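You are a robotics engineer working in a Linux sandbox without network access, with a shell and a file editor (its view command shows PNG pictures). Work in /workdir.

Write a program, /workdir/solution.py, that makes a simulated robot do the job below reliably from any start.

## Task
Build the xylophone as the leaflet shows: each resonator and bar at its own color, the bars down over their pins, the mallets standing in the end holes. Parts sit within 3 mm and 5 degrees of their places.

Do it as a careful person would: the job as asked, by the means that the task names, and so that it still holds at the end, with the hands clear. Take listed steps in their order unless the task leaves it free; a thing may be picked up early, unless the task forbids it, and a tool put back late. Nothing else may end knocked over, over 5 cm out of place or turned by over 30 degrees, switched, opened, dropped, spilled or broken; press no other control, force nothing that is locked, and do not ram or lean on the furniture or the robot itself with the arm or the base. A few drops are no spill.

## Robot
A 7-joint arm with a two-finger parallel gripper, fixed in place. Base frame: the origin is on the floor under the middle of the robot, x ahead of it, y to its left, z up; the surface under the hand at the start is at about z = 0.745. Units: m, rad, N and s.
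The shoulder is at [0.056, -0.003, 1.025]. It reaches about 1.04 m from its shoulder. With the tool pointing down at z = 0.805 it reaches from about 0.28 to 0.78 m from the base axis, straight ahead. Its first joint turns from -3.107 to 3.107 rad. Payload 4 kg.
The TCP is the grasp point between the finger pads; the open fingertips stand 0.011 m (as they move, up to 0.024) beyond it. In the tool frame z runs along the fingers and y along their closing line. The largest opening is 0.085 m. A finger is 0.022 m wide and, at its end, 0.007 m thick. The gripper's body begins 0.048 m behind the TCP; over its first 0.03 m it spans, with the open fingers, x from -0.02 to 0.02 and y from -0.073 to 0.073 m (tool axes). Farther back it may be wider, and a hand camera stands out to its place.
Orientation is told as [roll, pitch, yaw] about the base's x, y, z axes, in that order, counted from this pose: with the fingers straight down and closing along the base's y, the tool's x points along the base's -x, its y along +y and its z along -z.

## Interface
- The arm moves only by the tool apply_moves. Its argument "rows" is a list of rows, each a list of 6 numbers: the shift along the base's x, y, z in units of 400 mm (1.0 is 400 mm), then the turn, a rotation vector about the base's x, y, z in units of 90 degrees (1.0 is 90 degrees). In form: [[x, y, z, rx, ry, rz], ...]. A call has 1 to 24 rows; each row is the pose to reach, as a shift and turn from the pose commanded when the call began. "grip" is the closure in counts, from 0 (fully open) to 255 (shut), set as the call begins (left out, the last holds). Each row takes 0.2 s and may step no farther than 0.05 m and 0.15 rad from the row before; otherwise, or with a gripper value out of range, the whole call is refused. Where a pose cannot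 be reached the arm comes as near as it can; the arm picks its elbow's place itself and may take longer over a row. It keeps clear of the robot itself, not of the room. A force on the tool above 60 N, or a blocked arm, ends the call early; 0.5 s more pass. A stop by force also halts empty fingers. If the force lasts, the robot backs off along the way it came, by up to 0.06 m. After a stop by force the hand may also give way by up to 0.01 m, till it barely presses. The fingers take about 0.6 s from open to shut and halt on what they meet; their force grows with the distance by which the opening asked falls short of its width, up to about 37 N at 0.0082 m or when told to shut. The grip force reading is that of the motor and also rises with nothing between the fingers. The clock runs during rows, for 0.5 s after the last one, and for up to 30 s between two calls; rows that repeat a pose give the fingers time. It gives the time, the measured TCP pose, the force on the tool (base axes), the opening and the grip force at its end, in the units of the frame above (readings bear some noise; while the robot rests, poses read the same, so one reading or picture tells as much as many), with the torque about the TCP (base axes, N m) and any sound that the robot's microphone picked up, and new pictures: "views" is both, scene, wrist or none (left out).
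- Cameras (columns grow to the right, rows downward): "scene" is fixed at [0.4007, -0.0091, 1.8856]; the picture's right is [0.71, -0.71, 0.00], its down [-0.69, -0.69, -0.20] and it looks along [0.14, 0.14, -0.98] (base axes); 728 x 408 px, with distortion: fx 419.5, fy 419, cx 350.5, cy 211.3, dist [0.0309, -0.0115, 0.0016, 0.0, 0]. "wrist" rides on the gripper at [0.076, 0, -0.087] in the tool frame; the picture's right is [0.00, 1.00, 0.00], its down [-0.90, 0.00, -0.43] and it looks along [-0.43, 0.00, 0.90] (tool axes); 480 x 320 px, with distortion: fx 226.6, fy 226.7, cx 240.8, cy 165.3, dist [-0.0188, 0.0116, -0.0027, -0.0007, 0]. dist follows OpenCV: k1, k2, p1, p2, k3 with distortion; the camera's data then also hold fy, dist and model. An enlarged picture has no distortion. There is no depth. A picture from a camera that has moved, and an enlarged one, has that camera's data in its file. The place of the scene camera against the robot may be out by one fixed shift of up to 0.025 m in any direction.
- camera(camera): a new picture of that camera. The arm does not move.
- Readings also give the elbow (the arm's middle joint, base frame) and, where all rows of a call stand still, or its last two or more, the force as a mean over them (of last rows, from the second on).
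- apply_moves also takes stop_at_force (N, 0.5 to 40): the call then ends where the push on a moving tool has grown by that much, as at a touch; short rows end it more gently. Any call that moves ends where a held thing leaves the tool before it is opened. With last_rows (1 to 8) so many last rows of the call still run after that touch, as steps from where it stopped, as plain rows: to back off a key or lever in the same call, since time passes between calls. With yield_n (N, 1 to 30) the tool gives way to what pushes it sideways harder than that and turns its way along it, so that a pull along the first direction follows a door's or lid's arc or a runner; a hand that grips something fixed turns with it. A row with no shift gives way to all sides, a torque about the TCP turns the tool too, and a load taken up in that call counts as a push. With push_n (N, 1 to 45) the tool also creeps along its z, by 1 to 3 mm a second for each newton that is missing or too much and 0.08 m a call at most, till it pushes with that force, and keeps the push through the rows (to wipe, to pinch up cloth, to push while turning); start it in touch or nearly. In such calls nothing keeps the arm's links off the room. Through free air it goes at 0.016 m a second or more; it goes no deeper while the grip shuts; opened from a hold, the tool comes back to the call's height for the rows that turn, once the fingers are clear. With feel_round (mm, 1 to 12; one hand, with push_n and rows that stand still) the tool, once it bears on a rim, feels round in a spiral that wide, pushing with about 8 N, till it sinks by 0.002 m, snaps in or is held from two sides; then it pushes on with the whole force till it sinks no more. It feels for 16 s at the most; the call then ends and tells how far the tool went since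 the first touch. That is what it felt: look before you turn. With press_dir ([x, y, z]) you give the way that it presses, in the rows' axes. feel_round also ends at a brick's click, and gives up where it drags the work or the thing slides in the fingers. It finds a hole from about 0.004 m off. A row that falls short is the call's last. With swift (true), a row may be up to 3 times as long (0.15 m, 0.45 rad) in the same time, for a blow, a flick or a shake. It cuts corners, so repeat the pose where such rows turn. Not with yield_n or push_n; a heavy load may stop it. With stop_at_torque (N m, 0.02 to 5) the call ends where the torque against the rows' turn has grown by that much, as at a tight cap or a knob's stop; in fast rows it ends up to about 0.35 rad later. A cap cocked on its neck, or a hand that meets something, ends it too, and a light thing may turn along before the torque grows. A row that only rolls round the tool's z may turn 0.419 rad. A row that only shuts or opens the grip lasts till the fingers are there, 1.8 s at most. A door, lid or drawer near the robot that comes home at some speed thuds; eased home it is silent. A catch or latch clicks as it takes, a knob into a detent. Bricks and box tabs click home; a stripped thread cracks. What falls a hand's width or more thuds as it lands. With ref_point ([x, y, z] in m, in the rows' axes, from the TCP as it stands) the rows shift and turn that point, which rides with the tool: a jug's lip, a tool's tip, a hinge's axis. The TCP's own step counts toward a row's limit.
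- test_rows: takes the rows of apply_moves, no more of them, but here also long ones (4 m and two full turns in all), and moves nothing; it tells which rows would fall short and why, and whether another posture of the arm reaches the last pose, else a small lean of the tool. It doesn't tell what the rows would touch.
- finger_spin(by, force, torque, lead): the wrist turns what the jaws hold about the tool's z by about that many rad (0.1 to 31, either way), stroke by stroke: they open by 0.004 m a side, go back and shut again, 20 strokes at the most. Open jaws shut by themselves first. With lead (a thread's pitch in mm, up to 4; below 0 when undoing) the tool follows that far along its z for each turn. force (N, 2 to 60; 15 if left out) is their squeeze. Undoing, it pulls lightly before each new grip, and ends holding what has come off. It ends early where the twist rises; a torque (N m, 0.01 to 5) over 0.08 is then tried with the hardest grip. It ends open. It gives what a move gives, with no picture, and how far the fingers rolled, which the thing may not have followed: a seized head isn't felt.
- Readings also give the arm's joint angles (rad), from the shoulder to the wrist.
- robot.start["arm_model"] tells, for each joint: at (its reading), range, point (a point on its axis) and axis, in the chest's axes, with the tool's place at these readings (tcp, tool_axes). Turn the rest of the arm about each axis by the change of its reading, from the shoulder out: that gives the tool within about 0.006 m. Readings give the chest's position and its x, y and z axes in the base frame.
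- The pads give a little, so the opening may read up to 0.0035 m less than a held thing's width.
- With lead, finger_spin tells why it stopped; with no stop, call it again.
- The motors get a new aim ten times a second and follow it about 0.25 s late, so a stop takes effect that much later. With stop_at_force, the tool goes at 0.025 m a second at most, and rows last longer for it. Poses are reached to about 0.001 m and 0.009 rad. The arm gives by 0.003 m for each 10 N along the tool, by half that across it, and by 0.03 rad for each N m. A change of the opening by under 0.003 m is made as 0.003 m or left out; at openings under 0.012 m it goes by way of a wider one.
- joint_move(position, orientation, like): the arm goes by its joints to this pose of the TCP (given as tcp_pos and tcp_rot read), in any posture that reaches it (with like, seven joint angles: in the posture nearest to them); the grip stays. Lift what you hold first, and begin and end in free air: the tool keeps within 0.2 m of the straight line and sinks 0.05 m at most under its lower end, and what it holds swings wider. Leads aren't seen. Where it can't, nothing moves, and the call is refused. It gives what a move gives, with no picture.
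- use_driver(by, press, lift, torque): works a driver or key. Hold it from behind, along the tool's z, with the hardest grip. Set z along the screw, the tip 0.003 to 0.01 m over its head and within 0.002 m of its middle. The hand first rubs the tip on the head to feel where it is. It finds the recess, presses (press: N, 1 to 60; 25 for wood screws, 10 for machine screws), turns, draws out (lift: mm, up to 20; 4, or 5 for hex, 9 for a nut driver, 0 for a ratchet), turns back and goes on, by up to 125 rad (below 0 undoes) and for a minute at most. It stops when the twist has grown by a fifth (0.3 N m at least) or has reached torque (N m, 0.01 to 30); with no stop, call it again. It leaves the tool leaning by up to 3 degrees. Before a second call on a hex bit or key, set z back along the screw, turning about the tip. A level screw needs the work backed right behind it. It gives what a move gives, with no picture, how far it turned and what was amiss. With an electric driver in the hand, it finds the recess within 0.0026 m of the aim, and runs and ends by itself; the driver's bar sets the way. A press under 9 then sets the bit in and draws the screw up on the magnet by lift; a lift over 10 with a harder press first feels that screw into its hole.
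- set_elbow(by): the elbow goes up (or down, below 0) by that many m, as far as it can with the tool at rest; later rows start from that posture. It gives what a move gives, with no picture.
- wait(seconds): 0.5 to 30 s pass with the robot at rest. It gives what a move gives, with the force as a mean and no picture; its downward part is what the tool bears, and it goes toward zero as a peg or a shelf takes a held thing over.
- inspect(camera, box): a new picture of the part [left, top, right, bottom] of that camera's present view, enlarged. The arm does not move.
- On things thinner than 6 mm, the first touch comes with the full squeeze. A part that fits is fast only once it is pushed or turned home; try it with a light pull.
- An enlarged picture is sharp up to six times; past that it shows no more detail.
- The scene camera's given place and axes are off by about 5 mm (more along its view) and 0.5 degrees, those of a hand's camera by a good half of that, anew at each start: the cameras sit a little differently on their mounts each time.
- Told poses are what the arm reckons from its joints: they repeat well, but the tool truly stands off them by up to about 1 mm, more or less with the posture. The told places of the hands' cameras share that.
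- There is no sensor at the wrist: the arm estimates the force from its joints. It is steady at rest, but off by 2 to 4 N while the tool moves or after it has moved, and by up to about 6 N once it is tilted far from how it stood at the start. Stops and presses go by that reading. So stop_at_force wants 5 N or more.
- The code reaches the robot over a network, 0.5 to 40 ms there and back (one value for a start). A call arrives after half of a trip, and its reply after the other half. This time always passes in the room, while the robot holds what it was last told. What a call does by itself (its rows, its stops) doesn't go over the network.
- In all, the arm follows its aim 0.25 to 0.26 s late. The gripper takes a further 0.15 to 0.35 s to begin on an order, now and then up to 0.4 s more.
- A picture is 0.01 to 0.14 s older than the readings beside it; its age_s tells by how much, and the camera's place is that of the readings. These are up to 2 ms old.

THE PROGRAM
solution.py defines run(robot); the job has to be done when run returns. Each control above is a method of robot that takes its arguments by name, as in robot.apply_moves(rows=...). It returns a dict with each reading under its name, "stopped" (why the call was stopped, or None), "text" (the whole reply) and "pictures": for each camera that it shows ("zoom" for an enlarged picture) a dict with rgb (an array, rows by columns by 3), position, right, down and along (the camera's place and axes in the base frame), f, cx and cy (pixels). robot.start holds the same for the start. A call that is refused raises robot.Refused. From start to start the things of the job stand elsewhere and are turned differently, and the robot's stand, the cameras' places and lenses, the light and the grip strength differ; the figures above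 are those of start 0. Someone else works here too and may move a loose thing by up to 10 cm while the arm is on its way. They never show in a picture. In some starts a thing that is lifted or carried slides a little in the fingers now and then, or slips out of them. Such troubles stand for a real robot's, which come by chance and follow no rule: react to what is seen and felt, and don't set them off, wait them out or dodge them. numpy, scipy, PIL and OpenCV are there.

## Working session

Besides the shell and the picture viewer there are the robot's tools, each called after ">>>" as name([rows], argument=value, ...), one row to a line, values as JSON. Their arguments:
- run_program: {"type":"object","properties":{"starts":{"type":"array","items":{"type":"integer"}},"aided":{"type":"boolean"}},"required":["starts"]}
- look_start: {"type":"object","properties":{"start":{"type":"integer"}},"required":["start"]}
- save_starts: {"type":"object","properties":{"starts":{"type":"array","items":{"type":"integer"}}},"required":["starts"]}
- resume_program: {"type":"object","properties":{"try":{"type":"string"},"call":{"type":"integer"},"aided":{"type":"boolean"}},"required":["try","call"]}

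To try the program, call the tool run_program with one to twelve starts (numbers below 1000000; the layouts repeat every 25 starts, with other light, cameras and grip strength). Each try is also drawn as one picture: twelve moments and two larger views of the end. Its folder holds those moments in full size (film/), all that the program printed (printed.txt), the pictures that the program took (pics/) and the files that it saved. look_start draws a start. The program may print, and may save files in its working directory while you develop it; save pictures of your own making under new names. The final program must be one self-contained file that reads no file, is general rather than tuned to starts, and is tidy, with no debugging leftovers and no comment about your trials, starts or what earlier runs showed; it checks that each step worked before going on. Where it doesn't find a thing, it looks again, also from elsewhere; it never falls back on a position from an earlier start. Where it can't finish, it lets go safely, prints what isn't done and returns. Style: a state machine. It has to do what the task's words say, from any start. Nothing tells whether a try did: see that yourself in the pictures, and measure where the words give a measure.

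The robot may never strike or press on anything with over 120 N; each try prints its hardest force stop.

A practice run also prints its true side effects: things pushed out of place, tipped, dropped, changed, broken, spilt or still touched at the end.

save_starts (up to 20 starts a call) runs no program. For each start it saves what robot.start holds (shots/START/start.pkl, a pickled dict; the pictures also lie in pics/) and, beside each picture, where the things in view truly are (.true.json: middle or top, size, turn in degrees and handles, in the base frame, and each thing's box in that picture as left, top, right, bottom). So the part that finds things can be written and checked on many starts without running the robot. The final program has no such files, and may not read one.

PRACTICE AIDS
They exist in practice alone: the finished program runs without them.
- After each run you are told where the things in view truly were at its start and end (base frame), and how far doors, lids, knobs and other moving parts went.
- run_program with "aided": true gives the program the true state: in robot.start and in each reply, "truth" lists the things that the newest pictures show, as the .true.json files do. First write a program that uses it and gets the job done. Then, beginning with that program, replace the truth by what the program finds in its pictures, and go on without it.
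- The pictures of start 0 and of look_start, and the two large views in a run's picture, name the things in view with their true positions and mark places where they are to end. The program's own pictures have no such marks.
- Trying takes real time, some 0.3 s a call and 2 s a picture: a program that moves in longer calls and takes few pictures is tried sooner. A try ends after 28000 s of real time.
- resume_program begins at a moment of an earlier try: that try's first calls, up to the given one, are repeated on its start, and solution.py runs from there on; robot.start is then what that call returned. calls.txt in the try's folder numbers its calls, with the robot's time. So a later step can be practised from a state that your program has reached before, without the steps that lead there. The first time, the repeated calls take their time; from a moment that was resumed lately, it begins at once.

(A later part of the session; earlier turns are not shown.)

```bash
cd /workdir/dev && cat src/70_build.py | head -520
```

```text
# ================================================================ the job
class State(Enum):
    FIND_FRAME = auto()
    CALIBRATE = auto()
    SURVEY = auto()
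    SEARCH = auto()
    CHOOSE = auto()
    LOCATE = auto()
    APPROACH = auto()
    MAKE_ROOM = auto()
    DRAG = auto()
    PICK = auto()
    MOUNT = auto()
    SET_DOWN = auto()
    CHECK = auto()
    TRUE_UP = auto()
    RECOVER = auto()
    REVIEW = auto()
    PARK = auto()
    END = auto()


# Where the survey looks, in the frame's axes, and the hand's heading from the frame's back.
SURVEY_STOPS = ((-0.33, -0.07, 90), (-0.30, -0.16, 0), (-0.32, 0.08, 0), (-0.10, 0.20, 0), (0, -0.14, 0),
                (0.30, -0.16, 0), (0.33, 0.06, 0), (0.30, 0.16, -90), (0.36, -0.07, -90))


class Builder:
    """The state machine; each state's method does its work and names the next state."""
    PATIENCE, ENDURANCE = 12, 40

    def __init__(self, robot):
        self.arm, self.scene = Arm(robot), Scene()
        self.part = self.transfer = self.held = None
        self.views = []
        self.surveys = self.setbacks = self.retries = 0
        self.reviewed = True

    def run(self):
        state = State.FIND_FRAME
        state = resumed(self) or state  #D
        while state is not State.END:
            snapshot(self, state)  #D
            log("%.0f #%d" % (self.arm.reading["time_s"], Counted.calls), state.name, self.part and self.part.name)  #D
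            try:
                state = getattr(self, state.name.lower())()
            except (Setback, self.arm.robot.Refused) as setback:
                log("SETBACK", self.part and self.part.name, setback)  #D
                self.setbacks += 1
                state = State.END if state is State.PARK else State.RECOVER
            if self.setbacks > self.ENDURANCE and not self.held and state is not State.END:
                state = State.PARK

    # ------------------------------------------------------------ moving and measuring
    def travel(self, target, gap=None, settle=2):
        """Goes to a pose, over whatever stands in the way."""
        points, margins = hand_points(round(max(self.arm.gap, gap or 0) / MM))
        if self.held:
            load = self.part.surface(self.held, 0.012)
            points, margins = np.vstack([points, load]), np.r_[margins, np.zeros(len(load))]
        obstacles = self.scene.obstacles(self.part if self.held else None)
        self.arm.run(plan_path(self.arm.aim, target, points, margins, obstacles), gap, settle)

    def go_to_see(self, point, heading, distance, lean=0.0, sides=(0.0,), gap=None):
        """Goes to the first vantage on a point that leaves the hand clear of everything."""
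        points, margins = hand_points(round(max(self.arm.gap, gap or 0) / MM))
        obstacles = self.scene.obstacles()
        self.arm.straighten()
        for farther, aside in product(np.arange(0, 0.2, 0.04), sides):
            tool = self.arm.vantage(point, heading, distance + farther, lean, aside)
            if clearance(tool @ points, obstacles, margins) > 0.025:
                break
        self.travel(tool, gap)

    def measure(self, views, starts, sigma, axes=None, margin=0.02):
        part = self.part
        found = best_fit(views, part.edges, starts, sigma, 3 * MM, self.scene.screens(part), axes, 0.85, margin)
        RECS.append((part.name, "held" if self.held else "rest", len(PICS), len(views), starts[0], found.pose, found.support))  #D
        return found

    def follow_frame(self, view):
        """Measures the frame in a view, so that what is held can be set against it."""
        found = self.scene.fit_frame(view, around(self.scene.frame, 4 * MM), leeway(2, 0.7, 0.1, 0.5))
        log("  frame", found.support, found.count, self.scene.frame.inv @ found.pose)  #D
        if found.support < 0.5:
            raise Setback("the frame is not where it was")
        self.scene.set_frame(found.pose)

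    def follow_held(self, view):
        """Measures how the part sits in the fingers; it is likeliest to have slid downward."""
        expected, closing = view.tool @ self.held, view.tool.R[:, 1]
        sag = unit(closing[2] * closing - EZ)
        pads = Pose(view.tool @ (tip_depth(self.arm.gap) * EZ), np.column_stack([np.cross(closing, sag), closing, sag]))
        slides = sorted(product((0, -3, 3, -6, 6, -10, 10), (0, 3, 7), (0, -3, 3, -7, 7, -12, 12)),
                        key=lambda slide: np.linalg.norm(np.multiply(slide, (3, 0.5, 1))))
        starts = [pads @ Pose((x * MM, 0, z * MM), turn(EY, pitch * DEG)) @ pads.inv @ expected
                  for x, z, pitch in slides]
        if isinstance(self.part, Mallet):
            starts[:1] = self.part.leanings(expected, 0 * EZ)
        sigma = np.r_[0.5 * MM, 1 * MM, 2.5 * MM, 2 * DEG, 3 * DEG, 1.5 * DEG]
        found = self.measure([view], starts, sigma, pads.R, margin=0.08)
        log("  held", found.support, found.count, (view.tool.R.T @ (found.pose.t - expected.t)) / MM, view.tool.R.T @ rotvec(found.pose.R @ expected.R.T) / DEG)  #D
        if found.support < 0.4:
            raise Setback("the part is not in the fingers as it was")
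        self.held, self.part.pose = view.tool.inv @ found.pose, found.pose

    def follow_neighbours(self, view):
        """Measures the loose parts around the part in work, as far as the view shows them."""
        for other in self.scene.neighbours(self.part):
            self.scene.confirm([view], other)

    def holding(self):
        return abs(self.arm.gap - self.transfer.grip.width) < 0.0055

    def let_go(self):
        """Opens the fingers and draws them up off the part."""
        self.arm.grip(self.transfer.grip.release)
        self.held = None
        self.arm.run(chain(self.arm.aim, (backed_off(self.arm.aim, 0.02), 0.01),
                           (within_reach(backed_off(self.arm.aim, HOVER)), 0.03)))

    # ------------------------------------------------------------ finding things
    def find_frame(self):
        arm, scene = self.arm, self.scene
        score, hint = search_frame(arm.look_from_above(), np.array([0.35, 0, 0]), 0.8, scene.bars)
        hints = [hint.t] * (score > 0.35)
        if scene.frame:
            hints.insert(0, scene.frame.t)
        else:
            arm.unfold(bearing(hint.t - SHOULDER) if hints else 0.0)
        for spot in hints + [SHOULDER * EX + 0.52 * level(angle * DEG) + DECK_Z * EZ for angle in (0, -45, 45)]:
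            for _ in range(2):
                arm.straighten()
                arm.move(within_reach(arm.aim.shifted(EZ * max(1.05 - arm.aim.t[2], 0))),
                         arm.vantage(spot, bearing(spot - SHOULDER), 0.34, 10 * DEG))
                view = arm.look()
                score, guess = search_frame(view, spot, 0.45, scene.bars)
                scene.set_frame(guess)
                found = scene.fit_frame(view, around(guess, 4 * MM), leeway(5, 5, 0, 2), Slat)
                log("  seek", score, found.support, found.count, found.pose)  #D
                if found.support > 0.6 and found.count > 80:
                    scene.set_frame(found.pose)
                    return State.CALIBRATE if arm.mount is arm.told_mount else State.SURVEY
                if score < 0.35:
                    break
                spot = guess.t
        return State.PARK

    def calibrate(self):
        """Finds how the camera truly sits on the hand, from five views of the frame."""
        arm, frame = self.arm, self.scene.frame
        deck = Box(frame, np.array([*DECK_HALF, 0])).corners()
        tools, sightings = [], []
        for along, twist, lean in ((-0.1, 0, 17), (0, 80, 0), (0, 0, 0), (0, -80, 0), (0.1, 0, 17)):
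            R = down(frame.yaw + (90 + twist) * DEG, frame.R[:, 0] * lean * DEG)
            arm.move(within_reach(Pose(frame @ (along * EX) - 0.15 * R[:, 2], R)), settle=4)
            view = arm.look(deck)
            found = self.scene.fit_frame(view, around(frame, 5 * MM, 10 * MM, 15 * MM), leeway(5, 4, 0, 2))
            found = self.scene.fit_frame(view, [found.pose], leeway(5, 5, 2, 2))
            if found.support < 0.6:
                raise Setback("the frame is not where it was")
            tools.append(view.tool)
            sightings.append(view.camera.inv @ found.pose)
        mount, frame, worst = calibrate(arm.told_mount, tools, sightings, frame)
        log("  calibrated", worst / MM, (arm.told_mount.inv @ mount).t / MM, frame)  #D
        if worst > 2 * MM:
            raise Setback("the views of the frame disagree")
        arm.mount, self.scene.frame = mount, frame
        return State.SURVEY

    def survey(self):
        """Looks over the whole table, from other places each time."""
        arm, frame = self.arm, self.scene.frame
        shift = 0.07 * level(2.4 * self.surveys) * (self.surveys > 0)
        self.surveys += 1
        arm.move(within_reach(arm.aim.shifted(EZ * max(1.07 - arm.aim.t[2], 0))), gap=0.085, settle=0)
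        views = []
        for along, across, twist in SURVEY_STOPS:
            point = frame @ (np.array([along, across, -DECK_HEIGHT]) + shift)
            arm.straighten()
            arm.move(arm.vantage(point, frame.yaw + (90 + twist) * DEG, 0.45, (25 if across > 0.18 else 8) * DEG))
            views.append(arm.look_ahead())
        self.scene.take_in(views)
        if any(part.lost for part in self.scene.parts) and self.surveys < 2:
            return State.SURVEY
        return State.CHOOSE

    def search(self):
        """Looks from three sides around the place where a lost part was last."""
        scene = self.scene
        part = next((part for part in scene.parts if part.lost and part.pose), None)
        if part:
            spot, views = np.r_[part.pose.t[:2], TABLE_Z + 0.04], []
            for twist, aside in ((-50, 14), (0, 0), (50, -14)):
                self.go_to_see(spot, bearing(spot - SHOULDER) + twist * DEG, 0.40, sides=(aside * DEG,), gap=0.085)
                views.append(self.arm.look_ahead())
            scene.revise(Survey(views, Pose(spot), (0.3, 0.3), [scene.frame_box()]))
        return State.SURVEY if any(part.lost for part in scene.parts) else State.CHOOSE

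    def choose(self):
        """Picks the next part in the leaflet's order."""
        step = self.scene.step
        if not (self.reviewed or any(part.seat for part in step)):
            return State.REVIEW
        self.part = min((part for part in step if not part.seat), key=lambda part: part.setbacks // 3, default=None)
        if not self.part or self.part.setbacks >= self.PATIENCE:
            return State.PARK
        if self.part.lost:
            self.part.setbacks += 2
            return State.SURVEY
        return State.LOCATE

    def locate(self):
        """Looks at the part from near by; from more sides where it lies askew or seems out of grasp."""
        arm, scene, part, last = self.arm, self.scene, self.part, self.part.pose
        transfer = plan_transfer(scene, part)
        middle = last @ (part.tip / 2)
        outward = bearing(middle - SHOULDER)
        heading = heading_and_lean(last @ transfer.spin @ transfer.grip.pose)[0] if transfer else outward
        inward = np.copysign(DEG, np.sin(outward - heading))
        views = self.views = []
        for twist, side in ((0, 20), (0, -20), (90, -20)):
            self.go_to_see(middle, heading + inward * twist, part.sight, sides=(inward * side, -inward * side),
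                           gap=max(transfer.grip.opening, 0.05) if transfer else 0.085)
            views.append(arm.look(part.corners(margin=0.012)))
            found = self.measure(views, part.vicinity(last), part.leeway(last), margin=0.1)
            log("  aside", found.support, found.count, last.inv @ found.pose)  #D
            if len(views) == 1:
                self.recognise(found)
                sight, sunk = found.pose.t - views[0].camera.t, last.t[2] - found.pose.t[2]
                found.pose = found.pose.shifted(sight / sight[2] * np.clip(sunk, -3 * MM, 3 * MM))
            if found.support > 0.45:
                part.pose = part.settled(found.pose, views)
            self.follow_neighbours(views[-1])
            if part.sits_at_place(scene.frame.inv @ part.pose):
                part.seat = scene.frame.inv @ part.pose
                return State.CHOOSE
            self.transfer = plan_transfer(scene, part)
            if self.transfer and not part.askew:
                break
        return State.APPROACH if self.transfer else State.MAKE_ROOM

    def recognise(self, found):
        """Makes sure that a fit has the part's edges and, unless that was doubted before, its paint."""
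        part = self.part
        if found.support < 0.45 or (part.doubts(part.pose) < 2 and part.likeness(self.views, found.pose) < 0.1
                                    and part.likeness([self.arm.look()], found.pose) < 0.1):
            part.false_places.append(part.pose.t)
            part.pose = part.pose if len(part.false_places) % 2 else None
            raise Setback("the part is not where it was")

    def approach(self):
        """Hovers over the part and looks once more; plans anew where it lies otherwise than thought."""
        arm, part = self.arm, self.part
        for tries_left in (2, 1, 0):
            transfer = self.transfer
            hover = backed_off(part.pose @ transfer.spin @ transfer.grip.pose, HOVER)
            log("  plan", transfer.cost, transfer.grip.pose, "seat" if transfer.seat else transfer.goal, "tool", hover, heading_and_lean(hover)[0] / DEG)  #D
            self.travel(hover, transfer.grip.opening, settle=3)
            above = arm.look(part.corners(margin=0.008))
            views = [*self.views, above]
            found = self.measure(views, part.variants(part.pose), part.leeway(part.pose))
            latest = self.measure([above], [part.grounded(part.settled(found.pose, []))], leeway(1.5, 0.3, 0.3, 0.5))
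            log("  above", found.support, latest.support, latest.count, part.pose.inv @ latest.pose, latest.pose)  #D
            if latest.support < 0.45:
                raise Setback("the part is not where it was")
            before, part.pose = part.pose, part.settled(latest.pose, views)
            if np.linalg.norm(rotvec(before.R.T @ part.pose.R)) < 5 * DEG or not tries_left:
                return State.PICK
            self.transfer = plan_transfer(self.scene, part)
            if not self.transfer:
                return State.MAKE_ROOM

    # ------------------------------------------------------------ handling
    def make_room(self):
        """Turns to a neighbour that is in the way of the part, or else has the part dragged."""
        self.part.setbacks += 1
        neighbour = plan_clearing(self.scene, self.part)
        self.part = neighbour or self.part
        return State.LOCATE if neighbour else State.DRAG

    def drag(self):
        """Presses the shut fingertips on the part and draws it into the open."""
        arm, part, plan = self.arm, self.part, plan_drag(self.scene, self.part)
        if not plan:
            raise Setback("there is no way to grip the part")
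        tool, shift = plan
        log("  drag", tool, shift / MM)  #D
        self.transfer = None
        self.travel(backed_off(tool, HOVER), gap=0.0)
        if arm.creep((backed_off(tool, 0.01), 0.005), (backed_off(tool, -0.01), 0.002), force=6.0):
            raise Setback("the fingertips did not meet the part")
        if arm.tool.t[2] > tool.t[2] + 0.006:
            raise Setback("the fingers met something on their way down")
        log("  touched", (arm.tool.t - tool.t) / MM, arm.reading["contact_force"])  #D
        arm.wipe(shift)
        log("  wiped", (arm.tool.t - tool.t) / MM, arm.reading["contact_force"])  #D
        self.rise()
        part.pose, part.lost = part.pose.shifted(shift), True
        return State.SEARCH

    def pick(self):
        arm, part, grip = self.arm, self.part, self.transfer.grip
        part.pose = part.pose @ self.transfer.spin
        tool = part.pose @ grip.pose
        part.failed_grips.append(tool)
        arm.creep((backed_off(tool, HOVER - 0.01), 0.005), (tool, 0.005))
        short = np.linalg.norm(arm.tool.t - tool.t)
        if short > 2.5 * MM:
            raise Setback("the fingers met something on their way down")
        arm.grip(grip.width - 0.009)
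        log("  gripped", arm.gap / MM, arm.reading["grip_force"], (arm.tool.t - tool.t) / MM, arm.reading["contact_force"])  #D
        if not self.holding():
            raise Setback("the fingers did not close on the part")
        part.failed_grips.pop()
        self.held, self.retries = arm.tool.inv @ part.pose, 0
        self.held.t[1] -= (self.held @ grip.pose.t)[1]
        lifted = within_reach(arm.aim.shifted(HOVER * EZ))
        arm.run(chain(arm.aim, (arm.aim.shifted(0.01 * EZ), 0.005), (lifted, 0.015)), settle=0)
        return State.MOUNT if self.transfer.seat else State.SET_DOWN

    def correction(self, goal):
        """The turn that the held part needs to lie like its goal."""
        part = self.part
        return goal.R @ part.pose.R.T if len(part.spins) < 3 else swing(part.pose.R[:, 2], goal.R[:, 2])

    def aligned(self, goal, lift, R=np.eye(3)):
        """The aim that turns the held part by R and brings its tip over that of its goal."""
        part, aim = self.part, self.arm.aim
        return Pose(goal @ part.tip + lift * EZ + R @ (aim.t - part.pose @ part.tip), R @ aim.R)

    def line_up(self, goal, lift):
        """Corrects the aim until the readings put the held part squarely over its goal.

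        The arm ignores very small steps, so each correction comes by way of a detour.
        """
        arm, part = self.arm, self.part
        for attempt in range(6):
            part.pose = arm.tool @ self.held
            miss = goal @ part.tip + lift * EZ - part.pose @ part.tip
            twist = rotvec(self.correction(goal))
            log("    line", goal.R.T @ miss / MM, (goal.R.T @ twist / DEG * 10))  #D
            slack = 1 + attempt / 5
            square = np.all(np.abs(twist) < slack * np.array([0.5 * DEG, 0.5 * DEG, part.squareness]))
            if square and np.hypot(*miss[:2]) < slack * 0.5 * MM and abs(miss[2]) < 1.5 * MM:
                return
            target = self.aligned(goal, lift, turn(twist * (not square)))
            detour = Pose(target.t + 0.004 * EZ, turn(EZ, 2 * DEG * (not square)) @ target.R)
            arm.run([*between(arm.aim, detour, 0.012, 0.05), target])

    def sight_seat(self):
        """Measures the frame and the held part in one picture; gives the part's goal."""
        arm, scene, part, seat = self.arm, self.scene, self.part, self.transfer.seat
        deck = Box(scene.frame @ Pose(seat.t * EX), np.array([0.075, 0.05, 0])).corners()
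        view = arm.look(np.vstack([deck, part.corners(arm.tool @ self.held, 0.012)]))
        part.pose = view.tool @ self.held
        self.follow_frame(view)
        self.follow_held(view)
        return scene.frame @ seat

    def lower(self, goal):
        """Lowers the lined-up part under a force limit; True where it went all the way."""
        arm, part = self.arm, self.part
        part.pose, drop = arm.tool @ self.held, self.transfer.grip.slant.t[2]
        lift = (part.pose @ part.tip - goal @ part.tip)[2]
        inside, near, home = (arm.aim.shifted((height - lift) * EZ)
                              for height in (part.entry - 0.005, drop + 0.003, drop - 0.0007))
        arm.creep((inside, 0.0015), (near, 0.005), (home, 0.0015))
        part.pose = arm.tool @ self.held
        log("  lowered", goal.R.T @ (part.pose @ part.tip - goal @ part.tip) / MM, goal.R.T @ rotvec(self.correction(goal)) / DEG * 10, arm.reading["contact_force"], arm.gap / MM)  #D
        return (part.pose @ part.tip - goal @ part.tip)[2] < drop + 3 * MM

    def mount(self):
        """Carries the part over its seat, lines it up by sight and lowers it."""
        arm, part = self.arm, self.part
        goal, lift = self.scene.frame @ self.transfer.seat, part.entry + 0.004
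        self.travel(goal.shifted((part.entry + HOVER / 2) * EZ) @ self.held.inv, settle=3)
        for attempt in range(5):
            goal = self.sight_seat()
            arm.run(chain(arm.aim, (self.aligned(goal, lift, self.correction(goal)), 0.012), twist=0.05), settle=3)
            goal = self.sight_seat().shifted(1 * MM * level(2.1 * attempt) * (attempt > 1))
            self.line_up(goal, lift)
            if self.lower(goal):
                self.let_go()
                part.pose = goal
                return State.CHECK
            arm.creep((arm.aim.shifted((goal @ part.tip - part.pose @ part.tip + (lift + 0.006) * EZ) * EZ), 0.004), force=12.0)
        raise Setback("the part did not go home")

    def set_down(self):
        """Sets the part on the table, to take it anew."""
        arm, part, slant = self.arm, self.part, self.transfer.grip.slant
        goal = self.transfer.goal @ slant
        self.travel(goal.shifted(HOVER / 2 * EZ) @ self.held.inv, settle=3)
        self.follow_held(arm.look(part.corners(arm.tool @ self.held, 0.012)))
        closing = arm.tool.R[:, 1]
        arm.creep((self.aligned(goal, 0.012, turn(closing, closing @ rotvec(self.correction(goal)))), 0.005))
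        arm.creep((arm.aim.shifted(-0.020 * EZ), 0.0015), force=5.0)
        part.pose = part.settled(arm.tool @ self.held @ slant.inv, [])
        log("  set down", goal.inv @ part.pose, arm.reading["contact_force"])  #D
        self.let_go()
        part.setbacks += 1
        return State.LOCATE if part in self.scene.step else State.CHOOSE

    def check(self):
        """Sees that the part sits at its place."""
        arm, scene, part, seat = self.arm, self.scene, self.part, self.transfer.seat
        deck = Box(scene.frame @ Pose(seat.t * EX), np.array([0.075, 0.05, 0])).corners()
        view = arm.look(np.vstack([deck, part.corners()]))
        self.follow_frame(view)
        goal = scene.frame @ seat
        found = self.measure([view], part.seatings(goal), leeway(1.5, 2, 1, 1))
        log("  check", found.support, found.count, goal.inv @ found.pose)  #D
        part.pose = part.settled(found.pose, [view])
        if found.support < 0.4 or not part.sits_at_place(scene.frame.inv @ part.pose):
            raise Setback("the part does not sit at its place")
        if isinstance(part, Slat):
            part.pose = self.measure([view], [goal], leeway(1.5, 0, 0, 1)).pose
        part.seat, self.reviewed = scene.frame.inv @ part.pose, False
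        return State.TRUE_UP if isinstance(part, Mallet) else State.CHOOSE

    def true_up(self):
        """A mallet has play in its hole: where it leans far, the pads bring its head over its foot."""
        arm, part, place = self.arm, self.part, self.scene.frame @ self.transfer.seat.t
        lean = (part.pose.t - place) * (1, 1, 0)
        log("  lean", lean / MM, np.linalg.norm(lean) / MM)  #D
        if np.linalg.norm(lean) < part.SWAY + self.retries * 0.1 * MM:
            return State.CHOOSE
        self.retries += 1
        rim = part.entry / part.LENGTH
        foot = (part.PLAY * unit(lean) - rim * lean) / (1 - rim)
        grips = [pinch(place + foot, 2 * part.HEAD, 0.015, 0, beyond=0.008, heading=bearing(lean) / DEG + side)
                 for side in (-90, 90)]
        costs = [effort(grip.pose, grip, grip.opening, HOVER, self.scene.obstacles(part)) for grip in grips]
        if min(costs) == np.inf or self.retries > 2 * self.PATIENCE:
            return State.CHOOSE
        grip = grips[np.argmin(costs)]
        arm.straighten(unfolding=False)
        self.travel(backed_off(grip.pose, HOVER), grip.opening)
        if not arm.creep((grip.pose, 0.005)):
            raise Setback("the fingers met something on their way down")
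        arm.grip(grip.width + 1.5 * MM)
        self.let_go()
        return State.CHECK

    def recover(self):
        """Tries again to mount what is still held, or sets it down; else gets the hand free.

        A part that the grip can't lay down gets more tries.
        """
        arm, part = self.arm, self.part
        arm.look()  #D
        arm.look_from_above()  #D
        if self.held and self.holding() and self.transfer.seat:
            self.rise()
            arm.straighten(unfolding=False)
            goal = plan_shelving(self.scene, part, self.transfer.grip)
            self.retries += 1
            if self.retries < (2 if goal else 5):
                return State.MOUNT
            if goal:
                self.transfer = Transfer(self.transfer.grip, Pose(), goal, None, 0.0)
                return State.SET_DOWN
        self.free_hand()
        if part and not part.seat:
            part.lost = True
            part.setbacks += 1
        return State.FIND_FRAME if arm.mount is arm.told_mount else State.REVIEW

    def rise(self):
        """Draws the hand up, giving up where it meets something."""
        self.arm.creep((within_reach(backed_off(self.arm.aim, HOVER)), 0.005), force=15.0)

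    def free_hand(self):
        """Lets go of what is held once it rests on something, and draws the hand up."""
        arm = self.arm
        if self.held:
            self.part.pose = arm.tool @ self.held
            if self.holding():
                arm.creep((arm.aim.shifted((TABLE_Z - self.part.corners()[:, 2].min() - 0.01) * EZ), 0.004))
                self.part.pose = arm.tool @ self.held
            self.held = None
        if self.transfer and arm.gap < self.transfer.grip.opening - 2 * MM:
            arm.grip(self.transfer.grip.opening)
        self.rise()

    def review(self):
        """Sees that the frame is where it was and that the mounted parts sit at their places."""
        arm, scene = self.arm, self.scene
        views = []
        for side in (-1, 1):
            half = Box(scene.frame @ Pose(side * 0.09 * EX), np.array([0.11, 0.09, 0.02]))
            self.go_to_see(half.pose.t, scene.frame.yaw + 90 * DEG, 0.30, 5 * DEG, gap=0.085)
            views.append(arm.look(half.corners()))
            found = scene.fit_frame(views[-1], around(scene.frame, 4 * MM), leeway(2, 0.7, 0.1, 0.5))
            log("  frame", found.support, found.count, scene.frame.inv @ found.pose)  #D
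            if found.support < 0.5:
                self.setbacks += 1
                return State.FIND_FRAME
            scene.set_frame(found.pose)
        for part in scene.mounted:
            if isinstance(part, (Bar, Mallet)) or not scene.bars:
                scene.confirm(views, part)
        self.reviewed = True
        return State.SEARCH if any(part.lost for part in scene.parts) else State.CHOOSE

    def park(self):
        """Leaves the hand empty and clear of everything."""
        arm = self.arm
        self.free_hand()
        arm.move(within_reach(arm.aim.shifted(EZ * max(1.1 - arm.aim.t[2], 0))))
        ahead = bearing(arm.aim.t - SHOULDER)
        arm.move(Pose(SHOULDER * EX + 0.32 * level(ahead) + 1.12 * EZ, down(ahead)))
        return State.END


def run(robot):
    global LOGF  #D
```

```bash
cd /workdir/dev && tail -12 src/70_build.py; cat src/10_base.py src/20_arm.py
```

```text
def run(robot):
    global LOGF  #D
    LOGF = open("log.txt", "w")  #D
    robot = Counted(robot)  #D
    builder = Builder(robot)
    try:  #D
        builder.run()  #DD
    finally:  #D
        plain = lambda x: (x.t, x.R) if isinstance(x, Pose) else x  #D
        pickle.dump(dict(pics=[tuple(map(plain, p)) for p in PICS], recs=[tuple(map(plain, p)) for p in RECS], snaps=SNAPS), open("dev.pkl", "wb"))  #D
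    undone = [part.name for part in builder.scene.loose]
    print("Not mounted: " + ", ".join(undone) if undone else "The xylophone is built.")
"""Builds the xylophone as its leaflet shows: resonators, pin rails, bars, mallets.

Every part is found in the hand camera's pictures by fitting a model of its edges. It is
looked at again just before it is gripped, measured in the fingers, lowered onto its place
under a force limit and checked there.
"""
from dataclasses import dataclass, replace
from enum import Enum, auto
from functools import cached_property, lru_cache
from itertools import product

import cv2
import numpy as np
from scipy.ndimage import gaussian_filter1d
from scipy.optimize import least_squares
from scipy.spatial import cKDTree
from scipy.spatial.transform import Rotation

MM = 1e-3
DEG = np.pi / 180
EX, EY, EZ = np.eye(3)

# ---------------------------------------------------------------- the kit (m)
# The frame's axes lie in the middle of its deck: x from red to pink, y to the back, z up.
TABLE_Z = 0.745
TRAY_HALF, TRAY_HEIGHT = (0.165, 0.105), 0.010
RACK_HALF, RACK_HEIGHT, RACK_PITCH = (0.116, 0.054), 0.012, (0.058, 0.056)
DECK_HEIGHT = 0.085
DECK_Z = TABLE_Z + DECK_HEIGHT
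DECK_HALF = (0.162, 0.056)
FRAME_HALF = (0.195, 0.066)
NOTE_X = (np.arange(8) - 3.5) * 0.040
MARK_HALF, MARK_Y = (0.0127, 0.0046), 0.0245
DOWEL_X, DOWEL_HEIGHT, RAIL_Y = 0.159, 0.012, 0.0425
END_HOLE_X, END_HOLE_RADIUS = 0.180, 0.0045
LEAFLET_HALF, LEAFLET_HEIGHT, LEAFLET_LEAN = 0.205, 0.34, 28 * DEG

COLOURS = ("red", "orange", "yellow", "green", "teal", "blue", "purple", "pink")
# The letters C to B, a character to a millimetre.
LETTERS = """
..+####+.. .++++++... ..++++++.. .+######+. ..+###+... ..######.. +######+..
.+######+. .#######+. .+######+. .+######+. .+######.. .+######+. +#######+.
.########. .########. .+######+. .+######+. .########. .+######+. +########.
+###++###+ .###++###. .+###+++.. .+###++++. +###++###. .+######+. +###++###.
+###..###+ .###..###. .+###..... .+###..... +###..###. .+######+. +###.+###+
+###..###+ .###..###. .+###..... .+###..... +###..###. .+##++##+. +###.+###.
+###..###+ .###..###. .+###..... .+######+. +###...... .###++###. +###+####.
+###..+++. .###..###. .+####++.. .+######+. +###..+++. .###++###. +#######+.
+###...... .###..###. .+######.. .+######+. +###.+###. .###++###. +#######+.
+###...... .###..###. .+######.. .+###+++.. +###.+###. .###++###. +###+####.
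+###..###+ .###..###. .+###+.... .+###..... +###..###. .###++###. +###..###+
+###..###+ .###..###. .+###..... .+###..... +###..###. +###++###+ +###..###+
+###..###+ .###..###. .+###..... .+###..... +###..###. +########+ +###..###+
+###++###+ .###..###. .+###..... .+###..... +###.+###. +########+ +###.+###+
.########+ .###++###. .+###+++.. .+###..... +###+####. +########+ +###+####.
.########. .#######+. .+######+. .+###..... .########. +###..###+ +########.
.+######+. .#######.. .+######+. .+###..... .+#######. +###..###+ +#######+.
..++##++.. .++++++... ..+++++++. .+###..... ..+###+++. +###..###+ +#####++..
"""
PAINT = np.array([(200, 48, 45), (250, 125, 42), (235, 185, 50), (70, 125, 52),
                  (45, 135, 122), (52, 72, 138), (112, 55, 128), (245, 130, 152)])
DECK_WOOD, TABLE_WOOD, TRAY_LINING = (205, 130, 68), (200, 148, 103), (75, 63, 63)
# hue and its spread (degrees), saturations between which it fades in and out, least brightness
PAINT_RANGE = ((1, 8, (0.42, 0.65, 2, 3), 0.10), (20, 8, (0.60, 0.80, 2, 3), 0.15),
               (42, 10, (0.45, 0.68, 2, 3), 0.12), (105, 35, (0.18, 0.33, 2, 3), 0.06),
               (180, 22, (0.20, 0.35, 2, 3), 0.06), (230, 18, (0.20, 0.35, 2, 3), 0.06),
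               (292, 30, (0.22, 0.38, 2, 3), 0.06), (345, 16, (0.15, 0.30, 0.53, 0.68), 0.22))

# ---------------------------------------------------------------- the robot (m)
SHOULDER = np.array([0.058, 0.0, 1.025])
UPPER_ARM, FOREARM, WRIST_TO_TCP = 0.421, 0.314, 0.310
REACH, BEND = (0.27, 0.722), (12 * DEG, 114 * DEG)
HOVER = 0.05


# ================================================================ geometry
def turn(axis, angle=1.0):
    return cv2.Rodrigues(np.asarray(axis, float) * angle)[0]


def rotvec(R):
    return Rotation.from_matrix(R).as_rotvec()


def unit(v):
    return v / np.maximum(np.linalg.norm(v, axis=-1, keepdims=True), 1e-12)


def wrap(angle):
    return (angle + np.pi) % (2 * np.pi) - np.pi


def bearing(v):
    return np.arctan2(v[1], v[0])


def level(angle):
    return np.array([np.cos(angle), np.sin(angle), 0.0])


def swing(a, b):
    """The least rotation that takes direction a to direction b."""
    axis = np.cross(a, b)
    return turn(unit(axis), np.arctan2(np.linalg.norm(axis), np.dot(a, b)))


class Pose:
    """A rigid transform; `pose @ other` chains poses or maps rows of points."""

    def __init__(self, t=(0, 0, 0), R=np.eye(3)):
        self.t, self.R = np.array(t, float), np.array(R, float)

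    def __matmul__(self, other):
        if isinstance(other, Pose):
            return Pose(self.R @ other.t + self.t, self.R @ other.R)
        return np.asarray(other) @ self.R.T + self.t

    @property
    def inv(self):
        return Pose(-self.t @ self.R, self.R.T)

    @property
    def yaw(self):
        return bearing(self.R[:, 0])

    @property
    def tilt(self):
        return np.arccos(np.clip(self.R[2, 2], -1, 1))

    def shifted(self, by):
        return Pose(self.t + by, self.R)

    def nudged(self, step, axes=None):
        """Shifted by step[:3] and turned by step[3:], both in the given axes or its own."""
        axes = self.R if axes is None else axes
        return Pose(self.t + axes @ step[:3], turn(axes @ step[3:]) @ self.R)


def ramp(value, start, end):
    return np.clip((value - start) / (end - start), 0, 1)


def flat(position, yaw=0.0):
    return Pose(position, turn(EZ, yaw))


def down(heading, lean=(0, 0, 0)):
    """Tool axes: fingers down, the camera's side toward `heading`, then turned by `lean`."""
    return turn(lean) @ turn(EZ, heading) @ np.diag([1.0, -1.0, -1.0])


def wrist_of(tool):
    return tool.t - WRIST_TO_TCP * tool.R[:, 2]


def wrist_angles(tool):
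    """How far the wrist bends and twists for this pose, with the elbow up."""
    arm = wrist_of(tool) - SHOULDER
    span = np.linalg.norm(arm)
    corner = np.arccos(np.clip((span ** 2 + FOREARM ** 2 - UPPER_ARM ** 2) / (2 * span * FOREARM), -1, 1))
    slope = np.arcsin(arm[2] / span) - corner
    x, y, z = (np.cos(slope) * level(bearing(arm)) + np.sin(slope) * EZ) @ tool.R
    return np.arccos(np.clip(z, -1, 1)), np.arctan2(y, x)


def heading_and_lean(pose):
    """Undoes `down`; the heading is counted the way round that the wrist can take."""
    tip = swing(-EZ, pose.R[:, 2])
    near = bearing(wrist_of(pose) - SHOULDER) + wrist_angles(pose)[1]
    return near + wrap(bearing(tip.T @ pose.R[:, 0]) - near), rotvec(tip)


def in_reach(tool):
    bend, twist = wrist_angles(tool)
    return (REACH[0] < np.linalg.norm(wrist_of(tool) - SHOULDER) < REACH[1]
            and BEND[0] < bend < BEND[1] and abs(twist) < 160 * DEG)


def within_reach(tool):
    """The pose, drawn toward the shoulder or pushed from it as far as the arm needs."""
    arm = wrist_of(tool) - SHOULDER
    near, far = (np.sqrt(max(r * r - arm[2] ** 2, 0.05)) for r in REACH)
    span = np.hypot(*arm[:2])
    shift = np.clip(span, near + 0.01, far - 0.005) - span
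    poses = [tool.shifted(level(bearing(arm)) * (shift - nearer)) for nearer in np.arange(0, 0.1, 0.01)]
    return next((pose for pose in poses if wrist_angles(pose)[0] < BEND[1]), poses[0])


def between(a, b, step=0.04, twist=0.13):
    """Poses from a (left out) to b, close enough together to be rows."""
    (head_a, lean_a), (head_b, lean_b) = heading_and_lean(a), heading_and_lean(b)
    angle = abs(head_b - head_a) + np.linalg.norm(lean_b - lean_a)
    count = int(np.ceil(max(np.linalg.norm(b.t - a.t) / step, angle / twist, 1)))
    return [Pose(a.t + s * (b.t - a.t),
                 down(head_a + s * (head_b - head_a), lean_a + s * (lean_b - lean_a)))
            for s in np.arange(1, count + 1) / count]


def chain(start, *legs, twist=0.13):
    """Rows from the start along (target, step) legs."""
    poses = [start]
    for target, step in legs:
        poses += between(poses[-1], target, step, twist)
    return poses[1:]


@dataclass
class Box:
    """A `light` box slides aside when the sloping back of a finger meets it."""
    pose: Pose
    half: np.ndarray
    light: bool = False

    @staticmethod
    def spanning(low, high):
        low, high = np.array(low), np.array(high)
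        return Box(Pose((low + high) / 2), np.abs(high - low) / 2)

    def distance(self, points):
        out = np.abs(self.pose.inv @ points) - self.half
        return np.linalg.norm(np.maximum(out, 0), axis=-1) + np.minimum(out.max(axis=-1), 0)

    def hides(self, eye, points):
        start = self.pose.inv @ eye
        ray = self.pose.inv @ points - start + 1e-12
        ends = np.stack([(-self.half - start) / ray, (self.half - start) / ray])
        enter, leave = ends.min(axis=0).max(axis=-1), ends.max(axis=0).min(axis=-1)
        return (enter < leave) & (enter < 1) & (leave > 0)

    def placed(self, pose):
        return Box(pose @ self.pose, self.half, self.light)

    def grown(self, by):
        return Box(self.pose, self.half + by)

    def corners(self):
        return self.pose @ (self.half * np.array(list(product((-1, 1), repeat=3))))

    @cached_property
    def bounds(self):
        extent = np.abs(self.pose.R) @ self.half
        return self.pose.t - extent, self.pose.t + extent

    def surface(self, spacing):
        ticks = [np.linspace(-h, h, int(2 * h / spacing) + 2) for h in self.half]
        points = np.stack(np.meshgrid(*ticks), axis=-1).reshape(-1, 3)
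        return self.pose @ points[np.any(np.abs(points) > self.half - 1e-9, axis=1)]


def clearance(points, boxes, margins=0.0, enough=0.03):
    """The least distance of the points from the boxes, less the points' margins."""
    margins = np.broadcast_to(margins, len(points))
    low, high = points.min(axis=0) - enough, points.max(axis=0) + enough
    least = enough
    for box in boxes:
        if np.all(box.bounds[0] < high) and np.all(box.bounds[1] > low):
            near = points[:, 2] < box.bounds[1][2] + enough
            least = (box.distance(points[near]) - margins[near]).min(initial=least)
    return least


# ================================================================ the hand's shape
def tip_depth(gap):
    """How far the fingertips stand beyond the TCP."""
    return np.interp(gap, [0.015, 0.025, 0.031, 0.041, 0.052, 0.070, 0.085],
                     [0.024, 0.0237, 0.023, 0.022, 0.0204, 0.016, 0.0105])


def finger_boxes(gap):
    tip, inner = tip_depth(gap), gap / 2
    shapes = [(0.011, inner, inner + 0.0072, tip - 0.038, tip),
              (0.008, inner + 0.007, inner + 0.0112, tip - 0.045, tip - 0.0045),
              (0.008, inner + 0.011, inner + 0.0135, tip - 0.045, tip - 0.007),
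              (0.015, inner + 0.001, inner + 0.028, tip - 0.060, tip - 0.037),
              (0.020, inner + 0.002, 0.057 + gap / 5, -0.085, tip - 0.052)]
    return [Box.spanning((-x, side * y0, z0), (x, side * y1, z1))
            for x, y0, y1, z0, z1 in shapes for side in (-1, 1)]


BODY_BOXES = [Box.spanning((-0.020, -0.040, -0.075), (0.020, 0.040, -0.048)),
              Box.spanning((-0.038, -0.043, -0.150), (0.038, 0.043, -0.075)),
              Box.spanning((-0.046, -0.046, -0.350), (0.046, 0.046, -0.150)),
              Box.spanning((0.040, -0.024, -0.125), (0.104, 0.024, -0.074)),
              Box.spanning((0.046, -0.046, -0.205), (0.100, 0.046, -0.160))]


@lru_cache
def hand_points(millimetres):
    """Points on the hand at an opening, and the room that each wants around it."""
    boxes = finger_boxes(millimetres * MM) + BODY_BOXES
    spacing = [0.006] * 6 + [0.012] * 4 + [0.02] * 5
    margin = [0.0] * 6 + [0.003] * 4 + [0.008] * 5
    points = [box.surface(step) for box, step in zip(boxes, spacing)]
    return np.concatenate(points), np.repeat(margin, [len(p) for p in points])


# ================================================================ the arm
class Setback(Exception):
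    """A step did not work out."""


class Arm:
    """Moves the tool, works the fingers and takes pictures."""

    def __init__(self, robot):
        self.robot = robot
        self.reading = robot.start
        self.aim = self.tool
        lens = robot.start["pictures"]["wrist"]
        self.lens = lens["f"], np.array([lens["cx"], lens["cy"]]), np.array(lens["rgb"].shape[1::-1])
        axes = Rotation.from_matrix(np.array(robot.start["arm_model"]["tool_axes"]).T).as_matrix()
        self.told_mount = Pose(self.tool.t, axes).inv @ told_camera(lens)
        self.mount = self.told_mount

    @property
    def tool(self):
        turned = Rotation.from_euler("xyz", self.reading["tcp_rot"]).as_matrix()
        return Pose(self.reading["tcp_pos"], turned @ down(np.pi))

    @property
    def gap(self):
        return self.reading["finger_gap"]

    def unfold(self, ahead):
        """Takes the posture with the elbow up and the wrist in the middle of its range."""
        self.follow(between(self.aim, self.aim.shifted(EZ * max(1.15 - self.aim.t[2], 0))))
        self.aim = Pose(SHOULDER * EX + 0.40 * level(ahead) + 1.12 * EZ, down(ahead))
        self.reading = self.robot.joint_move(position=self.aim.t.tolist(),
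                                             orientation=[0, 0, float(wrap(ahead - np.pi))],
                                             like=[float(ahead), 0.2, 0, 1.4, 0, 1.5, 0])

    def straighten(self, unfolding=True):
        """Brings the elbow back to the top where it has wandered off to the side."""
        first, _, third, *_ = self.reading["joint angles"]
        ahead = bearing(wrist_of(self.aim) - SHOULDER)
        if unfolding and (abs(first - ahead) > 1.6 or abs(third) > 1.5):
            log("  stop: unfolding", self.reading["joint angles"])  #D
            self.unfold(ahead)
        elif abs(third) > 0.5:
            self.reading = self.robot.set_elbow(by=0.15)
            log("  elbow", third, np.array(self.reading["joint angles"]), (self.tool.t - self.aim.t) / MM)  #D

    def follow(self, poses, gap=None, **options):
        """Runs through the poses; False where a force or a joint's end stopped it."""
        free = not options
        if gap is not None:
            options["grip"] = int(np.clip(round((0.0852 - gap) / 0.000334), 0, 255))
        while poses:
            start = self.aim
            count = next((i for i, pose in enumerate(poses[:24])
                          if np.linalg.norm(rotvec(pose.R @ start.R.T)) > 2.8), 24)
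            batch, poses = poses[:count], poses[count:]
            rows = [[*(pose.t - start.t) / 0.4, *rotvec(pose.R @ start.R.T) / (np.pi / 2)]
                    for pose in batch]
            self.reading = self.robot.apply_moves(rows=np.array(rows).tolist(), **options)
            self.aim, tool = batch[-1], self.tool
            if self.reading["stopped"] or "out of reach" in self.reading["text"]: log("  stop", self.reading["stopped"] or " ".join(l for l in self.reading["text"].split("\n") if "out of reach" in l), self.reading["contact_force"], (tool.t - self.aim.t) / MM, "" if self.reading["stopped"] else self.reading["text"].split("joint angles:")[1].split("\n")[0])  #D
            error = tool.t - self.aim.t
            twisted = np.linalg.norm(rotvec(tool.R @ self.aim.R.T)) > 0.03
            if self.reading["stopped"] or "out of reach" in self.reading["text"]:
                way = unit(self.aim.t - start.t)
                on_line = start.t + way * np.dot(tool.t - start.t, way)
                self.aim = Pose(on_line if np.linalg.norm(on_line - tool.t) < 2 * MM else tool.t,
                                tool.R if twisted else self.aim.R)
                return False
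            if free:
                gain = 1.0 if np.linalg.norm(error) > 2 * MM else 0.2
                twist = rotvec(tool.R @ self.aim.R.T) * (1.0 if twisted else 0.1)
                self.aim = Pose(self.aim.t + gain * error, turn(twist) @ self.aim.R)
        return True

    def run(self, poses, gap=None, settle=2):
        if not self.follow(poses + poses[-1:] * settle, gap):
            raise Setback("the arm was stopped on its way")

    def move(self, *targets, gap=None, settle=2):
        self.run(chain(self.aim, *((target, 0.04) for target in targets)), gap, settle)

    def creep(self, *legs, force=7.0):
        """Goes slowly along (target, step) legs; False where it touched something on the way."""
        return self.follow(chain(self.aim, *legs, twist=0.03), stop_at_force=force)

    def wipe(self, shift, force=9.0):
        """Shifts the tool while it presses downward."""
        self.follow([self.aim] * 3 + between(self.aim, self.aim.shifted(shift), 0.005), push_n=force,
                    press_dir=[0, 0, -1])
        self.aim = Pose(self.tool.t, self.aim.R)

    def grip(self, gap):
        self.follow([self.aim] * 4, gap)
        return self.gap

    def pixels_of(self, points, tool=None):
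        f, centre, _ = self.lens
        local = ((tool or self.tool) @ self.mount).inv @ np.atleast_2d(points)
        return f * local[:, :2] / np.maximum(local[:, 2:], 1e-3) + centre

    def look(self, points=None, zoom=6.0):
        """A picture from the hand, enlarged as far as it still shows the points."""
        size = self.lens[2]
        low, high = np.zeros(2), size
        if points is not None:
            pixels = np.clip(self.pixels_of(points), 0, size)
            low, high = pixels.min(axis=0), pixels.max(axis=0)
        extent = size * min(max(((high - low + 8) / size).max(), 1 / zoom), 1.0)
        return self.look_through(np.clip((low + high - extent) / 2, 0, size - extent), extent)

    def look_through(self, corner, extent):
        box = [int(round(v)) for v in (*corner, *(np.add(corner, extent)))]
        picture = self.robot.inspect(camera="wrist", box=box)["pictures"]["zoom"]
        tool = Pose(self.tool.t, told_camera(picture).R @ self.told_mount.R.T)
        PICS.append((tool @ self.mount, tool, self.gap))  #D
        return View(picture, tool @ self.mount, tool, self.gap)

    def look_ahead(self):
        """The largest picture that the fingers stay out of."""
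        size = self.lens[2]
        return self.look_through((size[0] / 6, 0), size / 1.5)

    def look_from_above(self):
        rows, columns = self.robot.start["pictures"]["scene"]["rgb"].shape[:2]
        picture = self.robot.inspect(camera="scene", box=[0, 0, columns, rows])["pictures"]["zoom"]
        PICS.append((told_camera(picture), None, 0))  #D
        return View(picture, told_camera(picture))

    def vantage(self, point, heading, distance, lean=0.0, aside=0.0):
        """A tool pose with the point in the middle of `look_ahead`, or off it by an angle to the
        side, leaning as the reach needs."""
        outward = np.cross(level(bearing(point - SHOULDER)), EZ)
        for extra in np.arange(0, 40, 5) * DEG:
            R = turn(outward, extra) @ down(heading, np.cross(level(heading), EZ) * lean)
            sight = R @ turn(EY, -11 * DEG) @ turn(EX, aside) @ EZ
            tool = Pose(point - distance * sight - R @ self.mount.t, R)
            if np.linalg.norm(wrist_of(tool) - SHOULDER) < REACH[1]:
                break
        return within_reach(tool)
```

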